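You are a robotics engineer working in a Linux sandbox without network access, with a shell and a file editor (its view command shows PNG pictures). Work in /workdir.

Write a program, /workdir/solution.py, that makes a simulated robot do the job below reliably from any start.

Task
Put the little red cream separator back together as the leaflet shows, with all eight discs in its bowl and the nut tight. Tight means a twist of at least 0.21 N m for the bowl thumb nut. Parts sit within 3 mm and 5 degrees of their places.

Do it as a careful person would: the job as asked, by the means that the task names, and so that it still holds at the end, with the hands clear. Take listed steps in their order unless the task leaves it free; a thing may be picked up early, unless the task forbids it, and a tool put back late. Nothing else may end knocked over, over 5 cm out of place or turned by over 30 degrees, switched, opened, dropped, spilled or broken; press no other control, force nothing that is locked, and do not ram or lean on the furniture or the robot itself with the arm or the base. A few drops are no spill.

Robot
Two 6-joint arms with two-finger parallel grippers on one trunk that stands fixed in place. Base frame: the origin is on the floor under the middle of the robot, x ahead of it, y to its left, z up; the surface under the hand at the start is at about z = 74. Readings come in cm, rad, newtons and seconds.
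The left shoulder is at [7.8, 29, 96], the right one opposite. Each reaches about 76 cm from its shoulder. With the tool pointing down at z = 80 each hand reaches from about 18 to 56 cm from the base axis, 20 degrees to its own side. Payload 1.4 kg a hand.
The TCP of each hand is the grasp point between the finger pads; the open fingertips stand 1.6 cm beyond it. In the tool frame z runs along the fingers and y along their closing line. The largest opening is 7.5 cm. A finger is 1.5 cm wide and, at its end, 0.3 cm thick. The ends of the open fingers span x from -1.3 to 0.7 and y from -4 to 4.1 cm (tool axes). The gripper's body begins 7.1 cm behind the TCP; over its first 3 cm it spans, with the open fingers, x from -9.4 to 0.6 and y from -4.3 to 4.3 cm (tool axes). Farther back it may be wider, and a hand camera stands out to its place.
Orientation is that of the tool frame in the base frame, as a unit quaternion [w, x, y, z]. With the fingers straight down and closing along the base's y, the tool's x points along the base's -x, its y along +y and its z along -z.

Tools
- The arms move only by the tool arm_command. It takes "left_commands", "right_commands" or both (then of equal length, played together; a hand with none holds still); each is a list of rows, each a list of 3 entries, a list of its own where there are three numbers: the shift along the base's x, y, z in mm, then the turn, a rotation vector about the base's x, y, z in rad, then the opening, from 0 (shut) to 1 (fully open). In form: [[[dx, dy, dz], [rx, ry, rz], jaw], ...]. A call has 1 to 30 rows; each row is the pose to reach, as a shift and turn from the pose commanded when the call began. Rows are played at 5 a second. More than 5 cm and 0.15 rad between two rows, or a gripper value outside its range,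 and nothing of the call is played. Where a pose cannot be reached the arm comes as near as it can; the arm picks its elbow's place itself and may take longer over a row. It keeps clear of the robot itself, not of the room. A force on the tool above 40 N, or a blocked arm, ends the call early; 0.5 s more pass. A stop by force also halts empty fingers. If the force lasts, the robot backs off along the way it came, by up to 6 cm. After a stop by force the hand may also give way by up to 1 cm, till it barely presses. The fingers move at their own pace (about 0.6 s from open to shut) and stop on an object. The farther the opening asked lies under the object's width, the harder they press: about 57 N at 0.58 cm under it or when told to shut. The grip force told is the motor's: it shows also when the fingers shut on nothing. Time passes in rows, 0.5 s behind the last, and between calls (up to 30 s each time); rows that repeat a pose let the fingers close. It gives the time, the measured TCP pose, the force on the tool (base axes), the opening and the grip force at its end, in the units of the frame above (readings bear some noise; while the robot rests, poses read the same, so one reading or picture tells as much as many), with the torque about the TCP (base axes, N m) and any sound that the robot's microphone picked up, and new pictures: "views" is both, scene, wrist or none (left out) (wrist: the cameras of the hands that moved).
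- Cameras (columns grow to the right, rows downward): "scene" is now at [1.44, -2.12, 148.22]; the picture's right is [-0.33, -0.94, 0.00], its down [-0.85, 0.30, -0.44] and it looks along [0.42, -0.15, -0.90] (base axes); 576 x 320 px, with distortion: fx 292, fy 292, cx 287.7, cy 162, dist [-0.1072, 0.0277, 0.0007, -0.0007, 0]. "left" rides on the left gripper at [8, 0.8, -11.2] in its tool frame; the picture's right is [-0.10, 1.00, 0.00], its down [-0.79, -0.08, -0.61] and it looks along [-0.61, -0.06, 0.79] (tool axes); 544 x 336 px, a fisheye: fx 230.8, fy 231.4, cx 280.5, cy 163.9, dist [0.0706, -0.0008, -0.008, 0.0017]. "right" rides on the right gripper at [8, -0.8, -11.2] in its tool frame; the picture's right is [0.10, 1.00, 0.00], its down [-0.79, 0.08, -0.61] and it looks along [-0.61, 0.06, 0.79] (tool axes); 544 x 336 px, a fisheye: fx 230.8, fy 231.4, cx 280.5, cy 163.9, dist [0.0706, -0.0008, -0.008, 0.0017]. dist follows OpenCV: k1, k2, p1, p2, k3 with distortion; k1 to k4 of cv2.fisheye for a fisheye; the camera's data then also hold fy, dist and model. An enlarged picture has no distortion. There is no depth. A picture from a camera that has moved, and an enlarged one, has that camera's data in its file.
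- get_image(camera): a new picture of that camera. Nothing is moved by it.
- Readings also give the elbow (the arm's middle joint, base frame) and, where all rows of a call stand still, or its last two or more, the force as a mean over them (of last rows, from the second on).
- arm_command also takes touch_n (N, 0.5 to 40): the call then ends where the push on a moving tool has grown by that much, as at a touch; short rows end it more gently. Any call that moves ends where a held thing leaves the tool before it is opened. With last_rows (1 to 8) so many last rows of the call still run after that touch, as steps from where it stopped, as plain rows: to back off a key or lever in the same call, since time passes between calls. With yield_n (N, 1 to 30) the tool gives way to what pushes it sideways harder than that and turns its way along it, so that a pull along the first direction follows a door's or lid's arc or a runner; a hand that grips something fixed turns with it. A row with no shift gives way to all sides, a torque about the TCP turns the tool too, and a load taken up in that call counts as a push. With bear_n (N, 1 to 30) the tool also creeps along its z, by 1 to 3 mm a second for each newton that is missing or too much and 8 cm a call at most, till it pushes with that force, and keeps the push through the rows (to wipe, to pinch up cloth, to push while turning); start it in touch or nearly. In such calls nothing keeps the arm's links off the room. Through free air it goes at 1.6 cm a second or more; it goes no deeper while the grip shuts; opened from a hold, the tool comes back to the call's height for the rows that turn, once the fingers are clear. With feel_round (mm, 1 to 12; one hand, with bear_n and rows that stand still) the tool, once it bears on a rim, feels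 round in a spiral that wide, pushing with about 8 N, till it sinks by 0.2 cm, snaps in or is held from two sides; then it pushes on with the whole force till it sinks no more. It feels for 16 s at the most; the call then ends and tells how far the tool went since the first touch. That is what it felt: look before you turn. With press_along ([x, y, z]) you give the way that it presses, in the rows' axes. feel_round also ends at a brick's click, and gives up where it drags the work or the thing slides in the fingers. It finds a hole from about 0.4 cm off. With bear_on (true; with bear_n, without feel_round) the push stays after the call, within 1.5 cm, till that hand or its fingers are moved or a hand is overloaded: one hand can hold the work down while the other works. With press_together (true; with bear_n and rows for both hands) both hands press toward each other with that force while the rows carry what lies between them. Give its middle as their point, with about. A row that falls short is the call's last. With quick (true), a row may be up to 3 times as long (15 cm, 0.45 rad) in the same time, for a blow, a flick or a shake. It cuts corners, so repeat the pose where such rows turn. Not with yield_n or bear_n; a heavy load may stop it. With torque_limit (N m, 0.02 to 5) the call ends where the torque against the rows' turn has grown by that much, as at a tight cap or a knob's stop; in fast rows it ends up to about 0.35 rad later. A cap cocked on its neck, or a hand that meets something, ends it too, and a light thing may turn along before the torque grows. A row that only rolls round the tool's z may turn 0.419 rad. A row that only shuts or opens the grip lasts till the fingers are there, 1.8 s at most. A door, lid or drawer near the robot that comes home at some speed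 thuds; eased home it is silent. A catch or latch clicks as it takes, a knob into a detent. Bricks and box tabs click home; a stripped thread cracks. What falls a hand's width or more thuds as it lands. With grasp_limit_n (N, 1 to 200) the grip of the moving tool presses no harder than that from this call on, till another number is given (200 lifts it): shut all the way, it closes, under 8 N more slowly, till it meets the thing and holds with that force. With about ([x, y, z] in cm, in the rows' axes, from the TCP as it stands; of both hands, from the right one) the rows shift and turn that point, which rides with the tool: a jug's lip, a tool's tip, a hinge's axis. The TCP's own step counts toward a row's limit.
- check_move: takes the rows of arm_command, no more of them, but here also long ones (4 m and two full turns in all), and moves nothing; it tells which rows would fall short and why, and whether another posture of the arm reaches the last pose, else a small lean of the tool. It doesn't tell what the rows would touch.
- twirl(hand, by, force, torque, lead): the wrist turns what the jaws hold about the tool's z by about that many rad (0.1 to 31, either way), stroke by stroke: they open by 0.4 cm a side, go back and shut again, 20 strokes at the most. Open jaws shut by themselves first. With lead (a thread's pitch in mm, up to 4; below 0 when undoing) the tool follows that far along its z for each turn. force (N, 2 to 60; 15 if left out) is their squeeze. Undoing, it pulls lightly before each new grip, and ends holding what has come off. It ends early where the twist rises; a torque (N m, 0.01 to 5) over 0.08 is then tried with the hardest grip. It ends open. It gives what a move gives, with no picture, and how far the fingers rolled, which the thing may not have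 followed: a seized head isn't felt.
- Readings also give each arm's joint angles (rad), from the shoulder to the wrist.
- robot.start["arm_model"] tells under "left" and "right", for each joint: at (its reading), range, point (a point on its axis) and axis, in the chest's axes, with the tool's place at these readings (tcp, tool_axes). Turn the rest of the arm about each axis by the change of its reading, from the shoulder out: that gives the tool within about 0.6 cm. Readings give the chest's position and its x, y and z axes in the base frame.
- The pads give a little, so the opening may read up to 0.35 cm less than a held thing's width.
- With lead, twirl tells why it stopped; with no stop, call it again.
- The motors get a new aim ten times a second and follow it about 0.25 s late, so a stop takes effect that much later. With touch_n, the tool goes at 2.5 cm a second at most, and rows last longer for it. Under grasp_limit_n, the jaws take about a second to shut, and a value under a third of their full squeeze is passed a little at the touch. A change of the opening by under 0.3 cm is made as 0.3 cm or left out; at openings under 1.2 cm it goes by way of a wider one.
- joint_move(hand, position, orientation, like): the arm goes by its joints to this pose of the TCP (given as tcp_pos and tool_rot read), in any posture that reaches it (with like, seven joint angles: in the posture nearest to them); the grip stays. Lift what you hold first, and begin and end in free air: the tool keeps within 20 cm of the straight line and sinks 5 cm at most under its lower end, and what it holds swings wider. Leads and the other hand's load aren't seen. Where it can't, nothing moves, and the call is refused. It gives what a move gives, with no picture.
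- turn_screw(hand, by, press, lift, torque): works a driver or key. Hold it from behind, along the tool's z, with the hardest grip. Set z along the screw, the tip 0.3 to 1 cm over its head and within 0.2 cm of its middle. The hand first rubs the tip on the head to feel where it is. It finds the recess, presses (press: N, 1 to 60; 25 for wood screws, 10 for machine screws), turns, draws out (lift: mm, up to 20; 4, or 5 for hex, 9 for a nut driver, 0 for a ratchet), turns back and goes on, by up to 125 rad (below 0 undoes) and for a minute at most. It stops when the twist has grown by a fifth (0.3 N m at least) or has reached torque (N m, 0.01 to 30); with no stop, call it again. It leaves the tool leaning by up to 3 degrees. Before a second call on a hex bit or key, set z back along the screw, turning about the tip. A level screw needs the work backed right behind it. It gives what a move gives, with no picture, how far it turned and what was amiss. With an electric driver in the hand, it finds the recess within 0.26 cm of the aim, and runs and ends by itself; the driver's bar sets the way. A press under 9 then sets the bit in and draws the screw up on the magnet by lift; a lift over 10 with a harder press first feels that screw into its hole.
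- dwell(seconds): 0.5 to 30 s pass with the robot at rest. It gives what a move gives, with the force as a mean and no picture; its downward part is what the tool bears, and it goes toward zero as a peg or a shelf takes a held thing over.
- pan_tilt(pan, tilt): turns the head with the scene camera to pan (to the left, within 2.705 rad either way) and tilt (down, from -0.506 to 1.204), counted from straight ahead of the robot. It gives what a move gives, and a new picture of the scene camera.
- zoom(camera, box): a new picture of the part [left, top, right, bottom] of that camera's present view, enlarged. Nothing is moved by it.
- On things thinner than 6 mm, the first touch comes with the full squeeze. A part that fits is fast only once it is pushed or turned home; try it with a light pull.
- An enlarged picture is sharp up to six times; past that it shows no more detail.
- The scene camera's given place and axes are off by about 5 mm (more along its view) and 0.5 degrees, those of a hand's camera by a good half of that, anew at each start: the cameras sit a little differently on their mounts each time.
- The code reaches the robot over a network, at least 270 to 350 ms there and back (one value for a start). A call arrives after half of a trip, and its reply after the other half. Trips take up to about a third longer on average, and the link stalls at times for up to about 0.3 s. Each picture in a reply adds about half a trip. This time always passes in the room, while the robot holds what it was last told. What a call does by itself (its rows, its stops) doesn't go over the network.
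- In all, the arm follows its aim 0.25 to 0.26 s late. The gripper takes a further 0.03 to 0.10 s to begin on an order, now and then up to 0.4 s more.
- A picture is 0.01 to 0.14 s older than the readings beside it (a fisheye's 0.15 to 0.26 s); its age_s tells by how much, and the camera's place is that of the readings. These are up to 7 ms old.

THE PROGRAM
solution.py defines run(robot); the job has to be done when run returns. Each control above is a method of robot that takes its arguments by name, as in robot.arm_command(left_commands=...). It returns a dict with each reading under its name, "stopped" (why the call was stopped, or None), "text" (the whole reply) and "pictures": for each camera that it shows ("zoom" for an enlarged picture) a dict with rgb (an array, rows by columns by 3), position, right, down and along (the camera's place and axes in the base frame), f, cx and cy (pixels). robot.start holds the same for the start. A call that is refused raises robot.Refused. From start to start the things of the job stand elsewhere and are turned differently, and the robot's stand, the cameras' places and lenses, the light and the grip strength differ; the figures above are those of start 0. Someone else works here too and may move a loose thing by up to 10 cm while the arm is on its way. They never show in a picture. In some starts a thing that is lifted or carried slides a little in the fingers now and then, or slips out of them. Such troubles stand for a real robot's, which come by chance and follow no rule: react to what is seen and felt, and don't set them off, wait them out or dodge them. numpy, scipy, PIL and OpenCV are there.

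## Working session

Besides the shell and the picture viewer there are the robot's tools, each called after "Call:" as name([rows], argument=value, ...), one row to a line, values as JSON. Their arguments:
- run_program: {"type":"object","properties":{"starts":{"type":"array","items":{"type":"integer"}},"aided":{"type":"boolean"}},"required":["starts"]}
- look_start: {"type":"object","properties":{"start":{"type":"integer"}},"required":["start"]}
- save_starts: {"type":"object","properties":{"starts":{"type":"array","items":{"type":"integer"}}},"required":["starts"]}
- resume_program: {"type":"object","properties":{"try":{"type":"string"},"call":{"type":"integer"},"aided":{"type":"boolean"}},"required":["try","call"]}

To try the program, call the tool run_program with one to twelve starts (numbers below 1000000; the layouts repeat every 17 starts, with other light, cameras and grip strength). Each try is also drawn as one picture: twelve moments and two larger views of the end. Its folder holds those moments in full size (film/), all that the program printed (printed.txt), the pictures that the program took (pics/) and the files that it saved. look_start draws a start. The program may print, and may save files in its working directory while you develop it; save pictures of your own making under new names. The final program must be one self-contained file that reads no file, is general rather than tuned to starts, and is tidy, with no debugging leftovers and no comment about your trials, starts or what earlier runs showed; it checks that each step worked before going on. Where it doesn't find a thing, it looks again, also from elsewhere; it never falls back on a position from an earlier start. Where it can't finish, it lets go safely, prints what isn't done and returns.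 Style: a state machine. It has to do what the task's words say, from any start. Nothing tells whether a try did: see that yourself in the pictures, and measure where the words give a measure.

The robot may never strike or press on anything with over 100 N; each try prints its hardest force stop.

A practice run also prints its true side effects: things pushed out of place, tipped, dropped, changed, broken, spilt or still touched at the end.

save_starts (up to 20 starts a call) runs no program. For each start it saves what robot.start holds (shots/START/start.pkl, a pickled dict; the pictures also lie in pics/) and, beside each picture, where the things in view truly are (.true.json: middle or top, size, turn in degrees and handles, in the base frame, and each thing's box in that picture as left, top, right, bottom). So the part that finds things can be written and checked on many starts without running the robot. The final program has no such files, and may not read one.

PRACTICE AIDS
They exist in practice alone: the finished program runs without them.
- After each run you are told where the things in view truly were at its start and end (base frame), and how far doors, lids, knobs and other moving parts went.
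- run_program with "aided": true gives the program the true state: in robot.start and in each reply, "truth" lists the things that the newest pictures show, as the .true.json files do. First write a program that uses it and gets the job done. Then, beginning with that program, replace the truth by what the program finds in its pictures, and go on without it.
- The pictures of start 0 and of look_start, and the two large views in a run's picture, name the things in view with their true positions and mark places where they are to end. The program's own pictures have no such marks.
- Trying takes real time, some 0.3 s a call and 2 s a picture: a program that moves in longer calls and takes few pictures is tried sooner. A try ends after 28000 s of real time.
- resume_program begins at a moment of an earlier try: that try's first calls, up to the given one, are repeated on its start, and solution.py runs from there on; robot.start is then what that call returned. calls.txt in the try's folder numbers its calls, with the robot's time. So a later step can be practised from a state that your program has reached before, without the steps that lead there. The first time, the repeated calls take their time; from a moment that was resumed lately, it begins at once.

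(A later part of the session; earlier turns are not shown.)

```bash
cd /workdir; cat dev/src/e_world.py dev/src/f_plan.py
```

```text
# ---------------------------------------------------------------- the things on the table

GOOD_FIT = 0.42     # share of an outline that has to lie on edges


class Part(Body):
    """A part with its estimated pose."""

    def __init__(self, kind, T):
        super().__init__(kind.pieces, T)
        self.kind = kind
        self.holder = None
        self.seated = False

    def correct(self, step):
        self.T = motion(step, self.position) @ self.T
        if self.holder:
            self.holder.T[:2, 3] = self.position[:2]

    def rates(self, pivot):
        return {self: carried(pivot - self.position)}


class World:
    """Where the parts are, kept up to date from pictures."""

    def __init__(self, robot):
        self.belief = Belief()
        self.head = Head(robot, self.belief)
        self.arms = [Arm(robot, side, self.belief) for side in ("left", "right")]
        self.parts, self.fixtures = [], []
        self.bracing = {}       # the arm that holds the bowl still, with its tool pose

    def of_kind(self, kind):
        return [part for part in self.parts if part.kind is kind]

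    @property
    def stand(self):
        return self.of_kind(STAND)[0]

    def put_in_holder(self, part):
        part.holder = Body(part.kind.holder, pose((*part.position[:2], MAT)) @ spin(yaw_of(self.stand.T)))

    def take_out(self, part):
        """The part is no longer where the map has it; its holder stays."""
        self.parts.remove(part)
        if part.holder:
            self.fixtures.append(part.holder)
        part.holder = None

    def bodies(self, without=()):
        holders = [part.holder for part in self.parts if part.holder]
        return [body for body in self.parts + holders + self.fixtures if body not in without]

    def screens(self, picture, subjects):
        """What may hide the subjects in the picture."""
        def cone(body):
            way = body.middle - picture.eye
            return way, np.linalg.norm(body.points() - body.middle, axis=1).max() / np.linalg.norm(way)

        cones = [cone(subject) for subject in subjects]
        screens = [body for body in self.bodies(subjects) for way, size in [cone(body)]
                   if any(angle_between(way, other) < size + other_size for other, other_size in cones)]
        hands = [arm for arm in self.arms if arm is picture.source or arm in self.bracing]
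        return screens + [gripper_body(arm.tool, arm.width) for arm in hands]

    def seen_rates(self, picture, part, pivot):
        """How errors make the part seem displaced in the picture."""
        rates = {member: -block for member, block in picture.source.camera_rates(pivot).items()}
        return {**rates, **(part.rates(pivot) if part else {})}

    @staticmethod
    def fit_noise(picture, pivot):
        way = pivot - picture.eye
        distance = np.linalg.norm(way)
        return spread(np.array([0.001, 0.001, 0.003]) * distance, 0.3 * DEG, swing(UP, way))

    def take_in(self, picture, rates, prior, fit):
        self.belief.update(rates, prior, fit)
        picture.T = picture.source.camera

    def observe(self, picture, part, others=(), tries=2):
        """Fits a part to the picture and learns from it if the fit is good."""
        pivot = part.middle
        rates = self.seen_rates(picture, part, pivot)
        prior = self.belief.uncertainty(rates) + self.fit_noise(picture, pivot)
        fit = match(picture, [part], self.screens(picture, [part]) + list(others), pivot, prior, tries)
        if fit.support > GOOD_FIT:
            self.take_in(picture, rates, prior, fit)
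        return fit

    def in_view(self, picture, count):
        """The parts that show best in the picture."""
        parts = [part for part in self.parts if picture.shows(picture.project(part.middle), 15)
                 and (part.middle - picture.eye) @ picture.T[:3, 2] > 3]
        parts.sort(key=lambda part: np.linalg.norm(part.middle - picture.eye) / np.sqrt(part.kind.shape.radius))
        return parts[:count]

    def locate_camera(self, picture):
        """Finds a camera's pose from all the parts that it shows.  Returns whether that worked."""
        parts = self.in_view(picture, 9)
        if not parts:
            return False
        pivot = np.mean([part.middle for part in parts], 0)
        rates = self.seen_rates(picture, None, pivot)
        noise = spread(0.3, 0.7 * DEG)
        prior = self.belief.uncertainty({**rates, **self.stand.rates(pivot)}) + noise
        fit = match(picture, parts, self.screens(picture, parts), pivot, prior, tries=6)
        if fit.support < 0.3:
            return False
        self.take_in(picture, {**rates, **self.stand.rates(pivot)}, prior, fit)
        return sum(self.observe(picture, part, tries=1).support > GOOD_FIT for part in parts[:6]) >= 2

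    # ------------------------------------------------------------ finding parts

    @staticmethod
    def resting_spread(part, leaning):
        turns = 3 * DEG if len(part.pieces) > 1 else 0.01 * DEG
        if leaning:
            return spread([0.5, 0.5, 0.35], [7 * DEG, 7 * DEG, turns])
        return spread([0.5, 0.5, 0.1 if part.kind is BASE else 0.03], [0.3 * DEG, 0.3 * DEG, turns])

    @staticmethod
    def turned_right(picture, kind, T):
        """The pose, turned so that a spout's tube or the stand's label lies where the picture has it."""
        if len(kind.pieces) == 1:
            return T
        angles = np.arange(-180, 180, 2) * DEG
        if kind is STAND:
            angles, colour = np.arange(120, 241) * DEG, "red"
            points = Lathe.revolve((5.45, 4), np.linspace(-32, 32, 33) * DEG)
        else:
            colour = kind.colour
            points = np.array([(x, y, 2.5 - x / 9) for x in np.arange(6, 11.1, 0.5) for y in (-0.5, 0, 0.5)])
        poses = T @ spin(angles)
        places = apply_all(poses, points)
        shown = picture.coloured(picture.project(places), colour) != (kind is STAND)
        hidden = Body(solid(kind.shape), T).hides(places.reshape(-1, 3), picture.eye).reshape(shown.shape)
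        scores = np.where(hidden, 0.4, shown).mean(1)
        return poses[np.convolve(np.pad(scores, 3, "wrap"), np.ones(7), "valid").argmax()]

    def sightings(self, picture, kind, centre, reach, leaning):
        """Parts of a kind that the picture seems to show round the centre, each with its support."""
        level = centre * [1, 1, 0] + UP * (MAT + (0 if leaning else kind.rest))
        guesses = [pose(level)]
        if leaning:
            guesses += [raised(pose(level, turn(13 * DEG * Lathe.revolve((1, 0), angle))), -0.2)
                        for angle in np.arange(6) * 60 * DEG]
        found = []
        for guess in guesses:
            for T in search(picture, kind, guess, reach, 1 if leaning else kind.count + 1):
                part = Part(kind, self.turned_right(picture, kind, T))
                if kind.holder and not leaning:
                    self.put_in_holder(part)
                screens = self.screens(picture, [part]) + ([part.holder] if part.holder else [])
                screens = [body for body in screens if getattr(body, "kind", None) is not kind]
                prior = self.resting_spread(part, leaning) + self.fit_noise(picture, part.middle)
                fit = match(picture, [part], screens, part.middle, prior, tries=int(leaning))
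                shown = fit.count / len(part.outline(picture.eye)[0])
                if fit.support > GOOD_FIT and shown > 0.45:
                    part.T = motion(fit.twist, part.middle) @ part.T
                    found.append((fit.support - 0.1 * (1 - shown), part, picture, leaning))
        return found

    def missing(self):
        return [kind for kind in KINDS if len(self.of_kind(kind)) < kind.count]

    def admit(self, sightings):
        """Takes the best sightings of missing parts whose places are free into the map."""
        for _, part, picture, leaning in sorted(sightings, key=lambda sighting: -sighting[0]):
            radius = part.kind.shape.radius
            free = all(np.linalg.norm((other.position - part.position)[:2]) > 0.75 * (other.kind.shape.radius + radius)
                       for other in self.parts)
            if free and part.kind in self.missing():
                picture.T = picture.source.camera
                if not leaning:
                    part.T = pose((*part.position[:2], MAT + part.kind.rest)) @ spin(yaw_of(part.T))
                self.parts.append(part)
                self.belief.renew(part, self.resting_spread(part, leaning))
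                self.observe(picture, part, tries=1)

    def find_in(self, pictures, centre, reach):
        """Looks for all missing parts: first upright, then leaning."""
        for leaning in (False, True):
            self.admit([sighting for kind in self.missing() for picture in pictures
                        for sighting in self.sightings(picture, kind, centre, reach, leaning)])
        return not self.missing()

# ---------------------------------------------------------------- choosing grips and ways

HEADINGS = np.arange(-180, 180, 10) * DEG
TILTS = np.arange(0, 61, 5) * DEG
CRUISE = MAT + 12.5         # nothing loose stands this tall
DECK = (16.5, 86.5)         # front and top of the plate that bears the arms


@dataclass
class Plan:
    cost: float
    arm: Arm
    hold: np.ndarray        # the tool in the part's frame
    target: np.ndarray      # the part where it is put
    contact: np.ndarray     # where the pads touch the part, in the tool frame


def clearance(world, points, radii=0.0, without=()):
    """For each row of points, the least gap between balls round them and the things in the room."""
    front = world.stand.position[0] + 19.5 + 0.2 * (points[..., 2] - TABLE)
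    leaflet = np.max([front - points[..., 0], np.abs(points[..., 1] - world.stand.position[1]) - 20,
                      points[..., 2] - 104], 0)
    gaps = (leaflet - radii).min(-1)
    low, high = points.reshape(-1, 3).min(0), points.reshape(-1, 3).max(0)
    for body in world.bodies(without):
        if np.linalg.norm(np.clip(body.middle, low, high) - body.middle) < 19:
            gaps = np.minimum(gaps, (body.distance(points) - radii).min(-1))
    return gaps


def robot_clearance(world, arm, points, radii):
    """For each row of points, the least gap between balls round them and the rest of the robot."""
    gaps = [np.maximum(points[..., 0] - DECK[0], points[..., 2] - DECK[1]),
            np.maximum(np.linalg.norm((points - arm.turret)[..., :2], axis=-1) - 5.5, points[..., 2] - 101)]
    for other, tool in world.bracing.items():
        if other is not arm:
            (centres,), other_radii = other.balls(tool[None])
            gaps.append((np.linalg.norm(points[..., None, :] - centres, axis=-1) - other_radii).min(-1) - 0.4)
            gaps.append(gripper_body(tool, GRIPS[HOOD].width, palm=False).distance(points))
    return (np.min(gaps, 0) - radii).min(-1)


def hand_clearance(world, arm, tools, opening, touched=()):
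    """Gap round the hand and wrist at each of the tool poses.  The fingers may come near what is touched."""
    centres, radii = arm.balls(tools)
    fingers = apply_all(tools, finger_points(opening))
    return np.min([clearance(world, centres, radii), clearance(world, fingers, without=touched),
                   robot_clearance(world, arm, centres, radii), robot_clearance(world, arm, fingers, 0.0),
                   (centres[..., 2] - radii).min(1) - MAT], 0)


def holds(grip, side):
    """Tool poses in a part's frame: tilts by headings."""
    axes = tool_axes(*[angles.ravel() for angles in np.meshgrid(HEADINGS, TILTS)])
    contacts = np.repeat([pad_contact(grip.depth, tilt) for tilt in TILTS], len(HEADINGS), 0)
    return pose(UP * grip.height + side * grip.wall * axes[:, :, 1], axes) @ pose(-contacts)


def pose_costs(world, arm, tools, rise, opening, touched):
    """How awkward it is to come down by rise to each of the tool poses; infinite where it can't be done."""
    q, margin = arm.joints_for(tools)
    margin = np.minimum(margin, arm.joints_for(raised(tools, rise))[1])
    costs = np.full(len(tools), np.inf)
    able = margin > 0.03
    if able.any():
        gap = hand_clearance(world, arm, tools[able], opening, touched)
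        twisted = q[able, 5] ** 2 + 4 * (q[able, 4] - np.pi / 2) ** 2
        costs[able] = np.where(gap > 0.2, 4 * np.maximum(1 - margin[able] / 0.3, 0) ** 2
                               + 4 * np.maximum(1.3 - gap, 0) ** 2 + 0.6 * twisted, np.inf)
    return costs.reshape(-1, len(HEADINGS))


def pick_rise(part):
    """Height over the grip from which the hand looks at a part, and by which it lifts it."""
    return max(part.kind.shape.height - GRIPS[part.kind].height + 3.0, 4.5 if part.kind is PLUG else 3.5)


def best_plan(world, arm, part, target, rise, beneath, keep_bearing, failed):
    """The best way for the arm to take the part to the target, onto the parts beneath, or None.

    Grips like those of the plans that have failed count as worse.
    """
    grip = GRIPS[part.kind]
    touched = [part, part.holder]
    touched += beneath if np.linalg.norm((part.position - target[:3, 3])[:2]) < 3 else []
    best = None
    for side in (-1, 1) if grip.wall else (1,):
        tools = holds(grip, side)
        picks = pose_costs(world, arm, part.T @ tools, pick_rise(part), grip.opening, touched)
        puts = pose_costs(world, arm, target @ tools, rise, grip.opening, beneath + [part])
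        costs = picks + (puts if keep_bearing else puts.min(1, keepdims=True))
        costs += ((TILTS[:, None] / DEG - grip.tilt) / 15) ** 2
        for plan in failed:
            alike = np.linalg.norm(tools[:, :3, :3] - plan.hold[:3, :3], axis=(1, 2)) < 0.5
            costs += 2.0 * (plan.arm is arm) * alike.reshape(costs.shape)
        if part.kind is RING and part.holder:
            askew = np.abs(np.cos(HEADINGS + yaw_of(part.T) - yaw_of(part.holder.T)))
            costs += np.where(askew < 0.6, 30 * askew ** 2, np.inf)     # the fingers have to close between its bars
        if len(part.pieces) > 1:
            costs[:, -side * np.sin(HEADINGS) > 0.9] = np.inf
        tilt, heading = np.unravel_index(costs.argmin(), costs.shape)
        if costs[tilt, heading] < (best.cost if best else np.inf):
            turned = 0.0 if keep_bearing else HEADINGS[puts[tilt].argmin()] - HEADINGS[heading]
            best = Plan(costs[tilt, heading], arm, tools[tilt * len(HEADINGS) + heading], target @ spin(turned),
                        pad_contact(grip.depth, TILTS[tilt]))
    return best


def best_stroke(world, arm, nut, touched):
    """The worth and the tool poses, in the nut's frame, of the arm's best clockwise stroke round the nut."""
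    grip, best = GRIPS[NUT], (0.0, None)
    tools = holds(grip, 1).reshape(len(TILTS), len(HEADINGS), 4, 4)[TILTS < 40 * DEG]
    costs = pose_costs(world, arm, nut @ tools.reshape(-1, 4, 4), 2.5, grip.opening, touched)
    for tilt, first in zip(*np.nonzero(costs < 6)):
        turns = np.arange(first, first - 19, -1)
        turns = turns[:np.r_[costs[tilt, turns] < 6, False].argmin()]
        worth = (len(turns) - 1) * (1 - 0.08 * costs[tilt, turns].mean()) * np.cos(TILTS[tilt])
        best = max(best, (worth, tools[tilt, turns]), key=lambda option: option[0])
    return best


def best_brace(world, hood, nut, touched):
    """The arm that holds the hood from the side, its tool pose in the hood's frame, and the arm that turns the nut."""
    best = 0.0, None
    for (arm, turner), (height, tilt) in itertools.product((world.arms, world.arms[::-1]),
                                                           ((1.2, 80), (1.5, 85), (2.4, 88))):
        tools = pose(UP * height, tool_axes(HEADINGS, tilt * DEG)) @ pose((0, 0, -0.85))
        costs, = pose_costs(world, arm, hood.T @ tools, 5.0, FULL_OPENING, [hood])
        if costs.min() < np.inf:
            world.bracing = {arm: hood.T @ tools[costs.argmin()]}
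            worth = best_stroke(world, turner, nut, touched)[0] / (1 + 0.06 * costs.min())
            best = max(best, (worth, (arm, tools[costs.argmin()], turner)), key=lambda option: option[0])
            world.bracing = {}
    return best[1]


def route(world, arm, goal, load=None):
    """Legs that go up, across and down to the goal, as low as is safe.  load: a held body, in the tool frame."""
    start = arm.tool
    tips = np.vstack([finger_points(arm.width)] + ([load.points()] if load else []))
    best = -np.inf, None
    for extra in np.arange(0, 25, 3):
        rises = [np.clip(CRUISE + extra - apply(T, tips)[:, 2].min(), 0, 25) for T in (start, goal)]
        if np.linalg.norm((goal - start)[:2, 3]) < 2.5:
            rises = [extra, extra]
        rises[1] = max(rises[1], 2.0 if load else 0.0)
        legs = [(raised(start, rises[0]), True, FAST), (raised(goal, rises[1]), False, FAST), (goal, True, BRISK)]
        joints = arm.trajectory(legs)
        tools = arm.calibration.true_poses(np.linspace(joints[:-1], joints[1:], 3)[:2].reshape(-1, 6), 0.0)
        tools = np.concatenate([[start, goal], tools])
        gaps = np.minimum(hand_clearance(world, arm, tools, arm.width), clearance(world, apply_all(tools, tips)))
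        away = [np.linalg.norm((tools - T)[:, :2, 3], axis=1) for T in (start, goal)]
        spare = (gaps - np.min([gaps[k] - 0.3 + 0.5 * away[k] for k in (0, 1)], 0).clip(None, 2.5)).min()
        if spare >= 0:
            return legs
        best = max(best, (spare, legs), key=lambda option: option[0])
    return best[1]
```

```bash
cd /workdir; cat dev/x7.py; cat dev/dbg.py; cat dev/lg.sh dev/resume.sh dev/build.sh; ls runs | tail -30
```

```text
def where(job):
    t=job.robot.start['truth']
    if isinstance(t,dict): t=sum([v if isinstance(v,list) else [v] for v in t.values()],[])
    return tuple(round(x) for x in [x for x in t if 'stand' in x['name']][0]['centre'][:2])
def HOOK(job,state):
    at=where(job)
    if at in((46,-10),(51,-15),(51,-5),(46,-20)): job.steps=STEPS[13:]
    else: job.steps=[s for s in STEPS[:13] if s.kind not in(DISC,DIVIDER)]
    def screw(self):
        stops=0
        for count in range(22):
            stopped=self.twist(15,.15,FAST) is not None; miss=self.measure_placed(); stops=stops+1 if stopped else 0
            if stops>1 or stopped and miss is not None and miss[2]<-.7: break
            if count==7 and miss is not None and miss[2]>-.12: return None
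        return self.tighten
    def tighten(self):
        for force,torque in ((35,.3),(35,.3))+((50,.45),(60,.7),(60,1.1))*(at==(41,-10)):
            self.note('try',torque); self.twist(force,torque,1.0,8); self.measure_placed()
        self.arm.move([(raised(self.arm.tool,4.0),True,BRISK)]); self.park(self.arm); self.unbrace()
        return self.next_step
    Job.screw=screw; Job.tighten=tighten
    return state

# ---- dev harness
import pickle, time, zlib, base64, traceback, io
np.set_printoptions(precision=2,suppress=True,linewidth=200)
class Counter:
    def __init__(s,robot,n=0): s._r=robot; s.n=n; s.start=robot.start; s.Refused=robot.Refused; s.clock=0
    def __getattr__(s,name):
        f=getattr(s._r,name)
        def g(**k):
            r=f(**k); REC.append((s.n+1,name,k,{a:b for a,b in r.items() if a!='pictures'})); s.n+=1; s.clock=r.get('clock',s.clock); s.truth=r.get('truth')
            if 'sound' in r.get('text','').lower() or 'heard' in r.get('text','').lower(): LOG.append(f"   [{s.n}] SOUND "+' | '.join(l for l in r['text'].split('\n') if 'sound' in l.lower() or 'heard' in l.lower())[:200])
            if r.get('stopped') and 'by as much as was asked' not in r['stopped']: LOG.append(f"   [{s.n}] STOP "+str(r['stopped'])[:200])
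            return r
        return g
LOG=[]; REC=[]
def fmt(x):
    if isinstance(x,Fit): return 'fit(%.2f/%d %s %s)'%(x.support,x.count,x.twist[:3].round(2),(x.twist[3:]/DEG).round(1))
    if isinstance(x,np.ndarray) and x.shape==(6,): return '%s %s'%(x[:3].round(2),(x[3:]/DEG).round(1))
    if isinstance(x,list): return ' '.join(fmt(y) for y in x)
    if isinstance(x,float): return '%.2f'%x
    return str(x)
TRUE_NAME={'thumb nut':'nut','float':'float','tank':'tank','plug':'plug'}
def truth_text(job,truth,what):
    if not truth or job.part is None: return ''
    if isinstance(truth,dict): truth=sum([v if isinstance(v,list) else [v] for v in truth.values()],[])
    if job.part.kind is NUT and not job.load: return ' '+' '.join('%s%s t%s y%s'%(t['name'][5:],np.array(t['centre']),t.get('tilt'),t.get('yaw')) for t in truth if isinstance(t,dict) and t.get('name') in('bowl base','bowl hood'))
    body=job.held if job.load else job.part; name=job.part.kind.name
    c=[t for t in truth if isinstance(t,dict) and TRUE_NAME.get(name,name) in t.get('name','') and 'centre' in t and (name!='float' or 'chamber' not in t['name'])]
    if not c: return ''
    t=min(c,key=lambda t:np.linalg.norm(np.array(t['centre'])-body.middle))
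    return ' T%s t%s y%s'%((np.array(t['centre'])-body.middle).round(2),t.get('tilt'),t.get('yaw'))+(' z%s'%t.get('foot_top_z') if what=='verify' else '')
def note(job,*what):
    n=job.robot.n; items=[]; tail=''
    for x in what:
        if isinstance(x,Picture):
            a=x.source if isinstance(x.source,Arm) else None
            d=dict(rgb=x.rgb,T=x.T.copy(),f=x.focal,c=x.centre,lens=x.lens,k=x.k,what=what[0],parts=[(p.kind.name,p.T.copy(),p.holder is not None) for p in job.world.parts],held=(job.part.kind.name,job.held.T) if job.load else None,tool=a.tool if a else None,width=a.width if a else None)
            d['rgb']=cv2.imencode('.png',x.rgb)[1].tobytes(); d['truth']=job.robot.__dict__.get('truth')
            pickle.dump(d,open(f'p{n:04d}.pkl','wb')); tail=truth_text(job,d['truth'],what[0])
        else: items.append(fmt(x))
    a=job.arm
    if a is not None and what[0] in('descend','closed','lifted','inserted','twist'): items.append('F%s g%.0f'%(np.array(a.reply[a.side+'_force']).round(0),a.reply.get(a.side+'_grip_force',0))+(' L'+fmt(a.lead) if what[0]=='lifted' and job.part.kind is TANK else ''))
    LOG.append(f"  [{n} {job.robot.clock:.0f}s] "+' '.join(items)+tail)
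Job.note=note
def statics():
    S={'k'+k.name:k for k in KINDS}; S.update({'p'+k.name:k.pieces for k in KINDS}); S.update({'s%d'%i:s for i,s in enumerate(STEPS)}); S.update(PEG=PEG,BARS=BARS,SOCKET=SOCKET,ringshape=RING.shape)
    S.update({'c'+n:v for n,v in globals().items() if isinstance(v,type) and n in('Job','World','Belief','Head','Arm','Part','Body','Plan','Kinematics','Calibration','Picture','Target','Stage')}); return S
def freeze(job):
    S={id(v):k for k,v in statics().items()}; S[id(job.robot)]='robot'
    class P(pickle.Pickler):
        def persistent_id(s,o):
            if isinstance(o,Picture): return 'view' if o is job.world.head.view else 'none'
            if isinstance(o,np.ndarray) and o.dtype==np.uint8 and o.ndim==3: return 'img%d,%d'%o.shape[:2]
            return S.get(id(o))
    b=io.BytesIO(); v=job.world.head.view; pickle.dump(None if v is None else dict(position=v.T[:3,3],right=v.T[:3,0],down=v.T[:3,1],along=v.T[:3,2],f=v.focal[0],fy=v.focal[1],cx=v.centre[0],cy=v.centre[1],model=v.lens,dist=v.k),b); P(b).dump(job); return zlib.compress(b.getvalue())
def thaw(blob,robot):
    b=io.BytesIO(zlib.decompress(blob)); v=pickle.load(b); S=statics(); S['robot']=robot; S['none']=None
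    if v: S['view']=Picture({**v,'rgb':np.zeros((320,576,3),np.uint8)})
    class U(pickle.Unpickler):
        def persistent_load(s,k): return np.zeros((*map(int,k[3:].split(',')),3),np.uint8) if k.startswith('img') else S[k]
    job=U(b).load()
    if v: S['view'].source=job.world.head
    return job
RESUME=None; STOP_AT=None; HOOK=None
def run(robot):
    if RESUME:
        n,name,blob=RESUME; robot=Counter(robot,n); job=thaw(base64.b64decode(blob),robot); state=getattr(job,name)
    else:
        robot=Counter(robot); job=Job(robot); state=job.survey
    t0=time.time(); end='done'
    try:
        if HOOK: state=HOOK(job,state)
        while state:
            name=state.__name__; k=len(STEPS)-len(job.steps)
            if name in('choose','insert','tighten','release','verify','grasp','align','aim','brace','reach_nut','screw'): open(f's{robot.n:04d}_{k}-{name}.bin','wb').write(freeze(job))
            if name=='choose' and STOP_AT is not None and k>=STOP_AT: end='stopped'; break
            if name=='approach' and job.plan: LOG.append(f"== step {k} {job.step.kind.name} {job.arm.side} cost {job.plan.cost:.1f} tilt {angle_between(job.plan.hold[:3,2],-UP)/DEG:.0f} at {job.part.position}")
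            elif name not in('choose','grasp','lift','carry','align','aim','insert','release','verify','next_step'): LOG.append('-> '+name)
            try: state=state()
            except Slipped: state=job.recover
            except Blocked: state=job.back_off; LOG.append('   BLOCKED lead '+fmt(twist_to(job.arm.read,job.arm.commanded))+' | '.join(l for l in job.arm.reply['text'].split('\n') if 'reach' in l)[:200])
            open('log.txt','w').write('\n'.join(LOG)+'\n')
    except Failure as f: end='FAILURE '+str(f)
    except Exception: end='CRASH '+traceback.format_exc()[-700:]
    pickle.dump((({a:b for a,b in robot.start.items() if a!='pictures'}),REC),open('rec.pkl','wb'))
    LOG.append(end); open('log.txt','w').write('\n'.join(LOG)+'\n')
    print(end,'| step',len(STEPS)-len(job.steps),'real %.0f s'%(time.time()-t0))
#!/bin/bash
# dev/lg.sh RUN [from-pattern] : compact log
sed -n "/${2:-.}/,\$p" /workdir/runs/$1/log.txt | grep -v 'travel None' | sed 's/-0\. /0 /g; s/-0\.\]/0]/g; s/\([0-9]\)\. /\1 /g; s/\([0-9]\)\.\]/\1]/g; s/\([ [(-]\)0\./\1./g; s/  */ /g; s/\[ /[/g; s/ \]/]/g' | cut -c1-230
#!/bin/bash
# usage: dev/resume.sh RUN CALL [extra files]
cd /workdir; f=$(ls runs/$1/s$(printf %04d $2)_*.bin | head -1); name=${f##*-}; name=${name%.bin}; shift 2
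n=$(basename $f | cut -c2-5 | sed 's/^0*//')
echo "RESUME=($n,'$name','$(base64 -w0 $f)')" > /tmp/resume.py; dev/build.sh dev/dbg.py /tmp/resume.py "$@"; echo $f $(wc -c < solution.py)
#!/bin/bash
# usage: dev/build.sh [extra files appended]
cd /workdir; cat dev/src/*.py > dev/core.py; cat dev/core.py "$@" > solution.py; python3 -m py_compile solution.py
014_start0
015_start0
016_start0
017_start0
017_start4
017_start9
018_start0
018_start13
018_start4
018_start9
019_start13
020_start0
020_start13
020_start4
020_start9
021_start0
022_start0
022_start11
022_start14
022_start3
022_start4
023_start0
024_start0
024_start11
024_start14
024_start16
024_start3
024_start4
024_start6
024_start9
```

```bash
cd /workdir; dev/lg.sh 024_start4 "step 17" | cut -c1-220 | head -70
```

```text
== step 17 tank right cost .0 tilt 35 at [50.94 -45.88 74.91]
 [75 182s] approach fit(.58/343 [-.04 .08 .2] [-.1 .1 0])
 [77 186s] descend [-.05 .05 .03] [0 -.1 -.1] F[0 0 0] g0
 [77 186s] at grip [-.05 .05 .03] [0 -.1 -.1]
 [78 188s] closed .26 F[-1 0 -1] g56
 [79 190s] lifted .26 F[0 0 -3] g56 L[.87 -.21 1.24] [-.5 -2.1 -.3]
 [81 195s] measure fit(.65/211 [.08 -.01 .03] [0 -.1 0]) fit(.00/0 [0 0 0] [0 0 0]) fit(.52/241 [.03 .07 -.15] [-1.6 -1.8 .3])
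 [81 195s] room [5.89 7.18] [.63 .56]
 [83 198s] measure fit(.52/157 [-.03 .04 0] [-.1 0 0]) fit(.00/0 [0 0 0] [0 0 0]) fit(.65/241 [-.04 .01 -.04] [-.4 0 0])
 [83 198s] room [5.92 7.22] [.63 .57]
 [87 203s] aim [.07 .17 -.11] [1 .4 0] [.02 -.01 .08] [0 0 0]
 [88 206s] descend -.50 [-.01 .03 .11] [.1 -.2 0] F[2 2 3] g56
 [91 211s] verify fit(.57/352 [-.17 .08 .09] [-.1 .2 0]) [-.1 .04 .07] [-.2 .1 0]
== step 18 plug right cost .4 tilt 45 at [56.15 -31.7 75.4]
 [94 221s] approach fit(.75/86 [-.01 -.16 -.17] [.1 .1 0])
 [96 225s] descend [0 -.15 -.1] [-.1 .2 -.1] F[1 1 0] g0
 [97 226s] at grip [-.04 -.04 -.17] [.2 .2 -.1]
 [98 228s] closed 2.11 F[0 -1 0] g28
 [99 231s] lifted 2.11 F[-2 0 -2] g28
 [101 238s] measure fit(.71/136 [-.08 -.05 .09] [.1 -.1 0]) fit(.72/110 [.16 .06 -.12] [1.6 -1.9 0])
 [101 238s] room [4.23 5.56] [.75 .61]
 [103 243s] measure fit(.57/327 [0 .01 .04] [.1 0 0]) fit(.76/110 [.04 .03 -.02] [.2 -.4 0])
 [103 243s] room [4.25 5.71] [.74 .6]
 [104 245s] aim [.08 0 .14] [-.1 .1 0] [-.01 -.03 .14] [-.1 .1 0]
 [105 248s] descend 1.30 [.19 .1 1.6] [.2 -.3 0] F[-1 -1 -1] g28
 [106 249s] descend -.50 [.26 .1 .31] [.3 -.7 0] F[3 2 4] g28
 [109 255s] verify fit(.73/79 [.21 .15 .19] [-1.5 1.8 0]) [.05 .03 .18] [-1.4 1.8 0]
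-> finish
done
```

```bash
cd /workdir; dev/lg.sh 024_start16 "step 13" | cut -c1-200 | head -90
```

```text
== step 13 skim milk spout right cost 2.6 tilt 10 at [38.72 -20.33 74.9]
 [13 61s] approach fit(.71/548 [-.27 .26 -.11] [.5 0 -.9]) T[-.19 -2.69 0] t0 y-90.0
 [16 66s] descend [-.07 -.05 .2] [.1 0 0] F[4 2 0] g0
 [18 68s] at grip [-.08 .01 -.14] [-.2 .1 -.2]
 [19 71s] closed .51 F[-2 -1 1] g33
 [20 73s] lifted .51 F[0 0 -2] g33
 [22 80s] measure fit(.64/332 [-.14 -.1 -.08] [0 .3 -.3]) fit(.65/448 [.02 -.05 -.05] [.7 -.5 -3.6]) T[-1.65 3.05 -.03] t0 y118.0
 [22 80s] room [3.19 4.69] [.34 .28]
 [24 83s] measure fit(.62/338 [-.04 -.04 -.07] [0 .2 -.1]) fit(.71/446 [-.06 0 .04] [-.2 0 -.4]) T[-1.67 3.03 -.03] t0 y120.0
 [24 83s] room [3.15 4.65] [.34 .28]
 [26 86s] aim [-.05 .02 -.53] [-.2 .4 1.1] [-.04 0 .28] [.2 -.2 -.2]
 [27 88s] descend -.50 [.03 -.02 .03] [0 -.2 .2] F[5 2 3] g33
 [30 92s] verify fit(.72/545 [-.03 .04 .03] [0 .1 -.1]) [-.02 .04 .02] [0 .1 .1] T[-1.83 2.95 -.02] t0 y121.0 z[83.2, 88.4]
== step 14 cream spout right cost .6 tilt 20 at [50.69 -20.31 74.9]
 [32 99s] approach fit(.78/545 [.05 -.15 .06] [-.1 -.3 -.1]) T[-.18 -2.68 0] t0 y-90.0
 [34 103s] descend [-.14 .02 -.05] [.1 .1 0] F[-5 0 0] g0
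 [35 104s] at grip [-.06 .03 -.19] [.1 .2 0]
 [36 106s] closed .51 F[3 1 1] g34
 [37 108s] lifted .51 F[0 0 -2] g33
 [39 113s] measure fit(.66/328 [.01 .01 .07] [0 0 -.1]) fit(.62/422 [.01 -.04 .01] [.8 -.3 -1.1]) T[-1.77 -2.27 -.07] t0 y-122.0
 [39 113s] room [2.15 3.65] [.51 .45]
 [41 116s] measure fit(.68/308 [-.06 .03 .02] [0 0 0]) fit(.64/420 [-.02 -.01 .02] [0 .3 -.4]) T[-1.82 -2.32 -.01] t0 y-121.0
 [41 116s] room [2.13 3.63] [.52 .46]
 [42 118s] aim [-.09 .12 -.18] [-.3 -.1 .7] [-.02 .04 .21] [.2 -.1 .3]
 [43 120s] descend -.50 [.05 .13 -.05] [-.1 -.1 .2] F[8 4 3] g33
 [46 125s] verify fit(.72/526 [.04 .12 -.07] [-.1 -.2 -.4]) [.03 .1 -.05] [0 -.2 -.3] T[-1.75 -2.25 .02] t0 y-120.0 z[87.7, 91.9]
== step 15 float chamber right cost .8 tilt 20 at [36.33 -43.12 74.9]
 [48 132s] approach fit(.64/444 [.06 -.15 .23] [-.2 -.4 0]) T[-.13 .35 -.05] t0 y-25.0
 [50 136s] descend [.04 -.05 -.03] [-.2 0 -.2] F[1 0 2] g0
 [50 136s] at grip [.04 -.05 -.03] [-.2 0 -.2]
 [51 138s] closed .57 F[1 0 1] g33
 [52 141s] lifted .57 F[-1 -1 -3] g33
 [54 146s] measure fit(.64/185 [.09 .09 .1] [.2 .1 .1]) fit(.62/358 [-.06 -.02 -.02] [-.1 -.8 -.1]) T[-.17 .32 -.06] t2 y43.0
 [54 146s] room [2.19 3.69] [.35 .23]
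 [56 149s] measure fit(.51/172 [-.02 -.03 .09] [-.4 .4 -.2]) fit(.63/358 [-.01 0 0] [0 0 0]) T[-.09 .39 .01] t0 y44.0
 [56 149s] room [2.19 3.69] [.34 .21]
 [56 149s] aim [-.07 -.05 .1] [-.3 .4 0] [-.07 -.05 .1] [-.3 .4 0]
 [57 153s] descend -.50 [.03 .06 -.09] [.3 -.3 0] F[3 2 4] g33
 [60 158s] verify fit(.64/454 [.03 .06 -.01] [.4 -.4 0]) [.06 .07 -.01] [.3 -.4 0] T[-.16 .39 -.09] t0 y44.0 z[91.2, 95.5]
== step 16 float right cost .5 tilt 30 at [61.33 -18.34 74.9]
 [63 169s] approach fit(.35/85 [-.11 .13 .05] [-.1 0 0])
 [63 169s] setback is not where it was
-> look_around
 [65 176s] around True
== step 16 float right cost .8 tilt 30 at [61.28 -18.35 74.9]
 [68 186s] approach fit(.45/85 [-.19 .05 .14] [.1 0 0])
 [70 190s] descend [.03 0 .12] [-.1 -.1 -.2] F[2 0 1] g0
 [70 190s] at grip [.03 0 .12] [-.1 -.1 -.2]
 [71 192s] closed 1.29 F[-2 -2 0] g12
 [72 194s] lifted 1.29 F[-1 -1 -1] g12
 [74 200s] measure fit(.19/341 [.03 -.09 .01] [-.1 -.2 0]) fit(.54/68 [-.22 -.14 .27] [1.3 -2 0])
 [74 200s] setback is not held fit for its seat
-> put_back
== step 16 float right cost 1.3 tilt 30 at [61.19 -18.33 74.91]
 [84 226s] approach fit(.60/84 [.17 -.23 .27] [.6 -1.2 0])
 [86 230s] descend [0 .05 -.05] [0 -.1 .1] F[6 1 0] g0
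 [86 230s] at grip [0 .05 -.05] [0 -.1 .1]
 [87 232s] closed 1.29 F[-3 0 1] g14
 [88 234s] lifted 1.29 F[0 0 -2] g14
 [90 242s] measure fit(.19/324 [.09 -.08 -.03] [-.2 -.2 0]) fit(.56/66 [-.11 -.08 .06] [.8 -1.1 0])
 [90 242s] setback is not held fit for its seat
-> put_back
== step 16 float right cost 2.5 tilt 30 at [61.36 -18.52 75.14]
 [99 264s] approach fit(.54/83 [.05 .22 .11] [-.5 -.3 0])
 [102 269s] descend [.09 .01 .23] [-.2 -.1 0] F[0 -1 1] g0
 [103 270s] at grip [.03 -.01 -.04] [-.1 .2 0]
 [104 272s] closed 1.27 F[1 0 0] g14
 [105 274s] lifted 1.27 F[-1 0 -1] g14
 [107 282s] measure fit(.20/347 [.1 -.1 .04] [-.2 -.2 0]) fit(.58/69 [-.07 -.05 -.43] [.4 -.5 0])
 [107 282s] setback is not held fit for its seat
-> put_back
== step 16 float right cost 2.8 tilt 30 at [61.41 -18.32 75.24]
 [115 304s] approach fit(.50/84 [.08 .19 -.05] [-.7 .1 0])
 [117 308s] descend [.1 .04 .07] [.1 -.2 -.2] F[1 0 1] g0
 [117 308s] at grip [.1 .04 .07] [.1 -.2 -.2]
 [118 311s] closed 1.24 F[4 2 1] g18
 [119 312s] lifted 1.24 F[-6 -3 0] g18
 [121 319s] measure fit(.19/329 [.06 -.11 0] [-.2 -.2 0]) fit(.56/63 [.04 .01 .07] [.7 -1.1 0])
 [121 319s] setback is not held fit for its seat
-> put_back
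== step 16 float right cost 2.2 tilt 25 at [61.49 -18.15 75.19]
 [131 344s] approach fit(.53/83 [.03 -.27 -.01] [.8 .3 0])
 [134 349s] descend [0 -.05 .05] [.3 .1 .2] F[2 1 0] g0
 [134 349s] at grip [0 -.05 .05] [.3 .1 .2]
 [135 352s] closed 1.27 F[-3 -1 0] g10
 [136 353s] lifted 1.27 F[0 1 -1] g10
 [138 360s] measure fit(.22/332 [.05 -.06 -.04] [-.2 -.1 0]) fit(.63/65 [-.15 -.1 .02] [0 -.1 0])
 [138 360s] setback is not held fit for its seat
-> put_back
 [139] STOP stopped in row 30 (right hand): the held thing left the tool; the commanded pose is now the measured one
```

```bash
cd /workdir; dev/lg.sh 024_start3 "step 1 " | cut -c1-200 | head -60; ls runs/024_start4 runs/024_start4/film | head -80
```

```text
runs/024_start4:
calls.txt
film
film.png
log.txt
p0013.pkl
p0019.pkl
p0021.pkl
p0028.pkl
p0030.pkl
p0036.pkl
p0038.pkl
p0043.pkl
p0045.pkl
p0051.pkl
p0053.pkl
p0058.pkl
p0060.pkl
p0066.pkl
p0068.pkl
p0073.pkl
p0075.pkl
p0081.pkl
p0083.pkl
p0091.pkl
p0094.pkl
p0101.pkl
p0103.pkl
p0109.pkl
pics
printed.txt
rec.pkl
s0006_13-choose.bin
s0011_13-choose.bin
s0013_13-grasp.bin
s0018_13-align.bin
s0020_13-aim.bin
s0024_13-insert.bin
s0025_13-release.bin
s0027_13-verify.bin
s0028_14-choose.bin
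s0030_14-grasp.bin
s0035_14-align.bin
s0037_14-aim.bin
s0039_14-insert.bin
s0040_14-release.bin
s0042_14-verify.bin
s0043_15-choose.bin
s0045_15-grasp.bin
s0050_15-align.bin
s0052_15-aim.bin
s0054_15-insert.bin
s0055_15-release.bin
s0057_15-verify.bin
s0058_16-choose.bin
s0060_16-grasp.bin
s0065_16-align.bin
s0067_16-aim.bin
s0069_16-insert.bin
s0070_16-release.bin
s0072_16-verify.bin
s0073_17-choose.bin
s0075_17-grasp.bin
s0080_17-align.bin
s0082_17-aim.bin
s0087_17-insert.bin
s0088_17-release.bin
s0090_17-verify.bin
s0091_18-choose.bin
s0094_18-grasp.bin
s0100_18-align.bin
s0102_18-aim.bin
s0104_18-insert.bin
s0106_18-release.bin
s0108_18-verify.bin
s0109_19-choose.bin
solution.py

runs/024_start4/film:
00_0s.png
```

```bash
cd /workdir; cat runs/024_start3/log.txt | cut -c1-200 | head -50; cd dev; python3 show.py 024_start16:63,74; cat show.py
```

```text
-> survey
-> look_elsewhere
== step 15 bowl base right cost 0.0 tilt 15 at [48.59 -4.51 74.89]
  [14 57s] approach fit(0.65/352 [-0.35 -0.03 -0.33] [0.1 0.7 0. ]) T[-0.28  0.11  0.21] t0 y-89.0
  [16 62s] descend [0.   0.05 0.01] [-0.1 -0.2  0.1] F[ 2. -0.  2.] g0
  [16 62s] at grip [0.   0.05 0.01] [-0.1 -0.2  0.1]
  [17 64s] closed 1.35 F[-3. -1. -0.] g38
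  [18 67s] lifted 1.35 F[-1.  0. -3.] g39
  [20 72s] measure fit(0.68/366 [ 0.03  0.06 -0.06] [ 0.2  0.2 -0.1]) fit(0.62/283 [-0.02 -0.    0.04] [ 0.2 -0.9 -0. ]) T[-0.16  0.26 -0.01] t1 y-98.0
  [20 72s] room [4.72 6.5 ] [0.76 0.68]
  [22 75s] measure fit(0.72/316 [ 0.04 -0.04 -0.01] [ 0.   0.1 -0.1]) fit(0.61/283 [-0.02 -0.01  0.02] [ 0.1 -0.2 -0. ]) T[-0.17  0.26 -0.03] t1 y-98.0
  [22 75s] room [4.7  6.48] [0.75 0.67]
  [26 81s] aim [ 0.02 -0.18 -0.35] [-0.7  0.9  0. ] [0.22 0.12 0.22] [ 0.3 -0.3 -0. ]
  [27 83s] descend 0.30 [-0.01 -0.03  0.63] [-0.  -0.3 -0. ] F[ 0.  0. -1.] g39
  [28 84s] descend -0.50 [-0.   -0.03  0.05] [-0.  -0.4 -0. ] F[1. 1. 2.] g38
  [31 89s] verify fit(0.63/352 [ 0.02 -0.02  0.1 ] [ 0.2 -0.4 -0. ]) [ 0.04 -0.01  0.11] [ 0.2 -0.4 -0. ] T[-0.08  0.2  -0.08] t0 y-98.0 z[81.3, 91.0]
== step 16 bowl ring right cost 2.2 tilt 25 at [48.85  4.04 75.9 ]
  [33 97s] approach fit(0.70/188 [ 0.02 -0.07 -0.11] [-0.2 -0.  -0. ]) T[-0.15  0.08  0.03] t0 y-89.0
  [35 101s] descend [0.07 0.02 0.04] [ 0.1 -0.1  0.1] F[-6. -4.  1.] g0
  [35 101s] at grip [0.07 0.02 0.04] [ 0.1 -0.1  0.1]
  [36 105s] closed 2.65 F[9. 6. 0.] g15
  [37 107s] lifted 2.65 F[-2. -1. -1.] g15
  [39 113s] measure fit(0.73/273 [-0.02 -0.04  0.  ] [-0.   0.1 -0.1]) fit(0.58/330 [ 0.   -0.   -0.01] [-0.1  0.   0. ]) fit(0.71/177 [ 0.32  0.15 -0.01] [ 0.2 -0.8  0.1]) T[-0.32  0.13  0.07] t1 y-1
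  [39 113s] room [0.03 0.56] [0.95 0.97]
  [43 119s] measure fit(0.69/296 [-0.09  0.01  0.01] [0.  0.1 0.1]) fit(0.57/263 [-0.01 -0.01 -0.03] [ 0.1  0.1 -0. ]) fit(0.71/162 [-0.14 -0.06  0.1 ] [-0.1  0.3 -0. ]) T[-0.25  0.17 -0.05] t0 y-157.
  [43 119s] room [0.4  0.94] [0.95 0.97]
  [46 124s] aim [ 0.04  0.07 -0.31] [0.2 0.4 0. ] [-0.05 -0.04  0.04] [0.  0.1 0. ]
  [47 125s] descend 0.84 [0.27 0.15 1.19] [ 0.3 -0.4 -0. ] F[ 0.  1. -0.] g21
   BLOCKED lead [-0.49 -0.16 -0.37] [-0.2  1.2  0.2]
-> back_off
  [49 128s] setback can't be reached
   [51] STOP stopped in row 7 (right hand): the held thing left the tool; the commanded pose is now the measured one
-> recover
  [51 133s] setback keeps slipping out of the fingers
-> look_around
  [55 142s] around False T[-0.08  0.58 -9.21] t6 y-162.0
-> look_elsewhere
FAILURE not found: bowl ring
import sys,pickle
from draw import *
K={k.name:k for k in KINDS}
def bodies(d):
    B=[Body(K[n].pieces,T) for n,T,h in d['parts']]
    if d['held']: B.append(Body(K[d['held'][0]].pieces,d['held'][1]))
    return B
def one(f,raw=False,k=1,gamma=.8):
    d=pickle.load(open(f,'rb')); p=undump(d); B=bodies(d)
    sc=[gripper_body(d['tool'],d['width'])] if d['tool'] is not None else []
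    im=overlay(p,[] if raw else B,sc,k=k,gamma=gamma)
    cv2.putText(im,f.split('/')[-2][-9:]+' '+f.split('/')[-1][1:5]+' '+d['what'],(4,14),0,.5,(255,255,0),1); return im
if __name__=='__main__':
    a=sys.argv[1:]; raw='-r' in a; k=2 if '-2' in a else 1; a=[x for x in a if x[0]!='-']
    ims=[]
    for x in a:
        r,ns=x.split(':'); import glob; D=glob.glob(f'/workdir/runs/{r}')[0]
        ims+=[one(f'{D}/p{int(n):04d}.pkl',raw,k) for n in ns.split(',')]
    save(ims,cols=min(len(ims),3 if len(ims)!=4 else 2))
```

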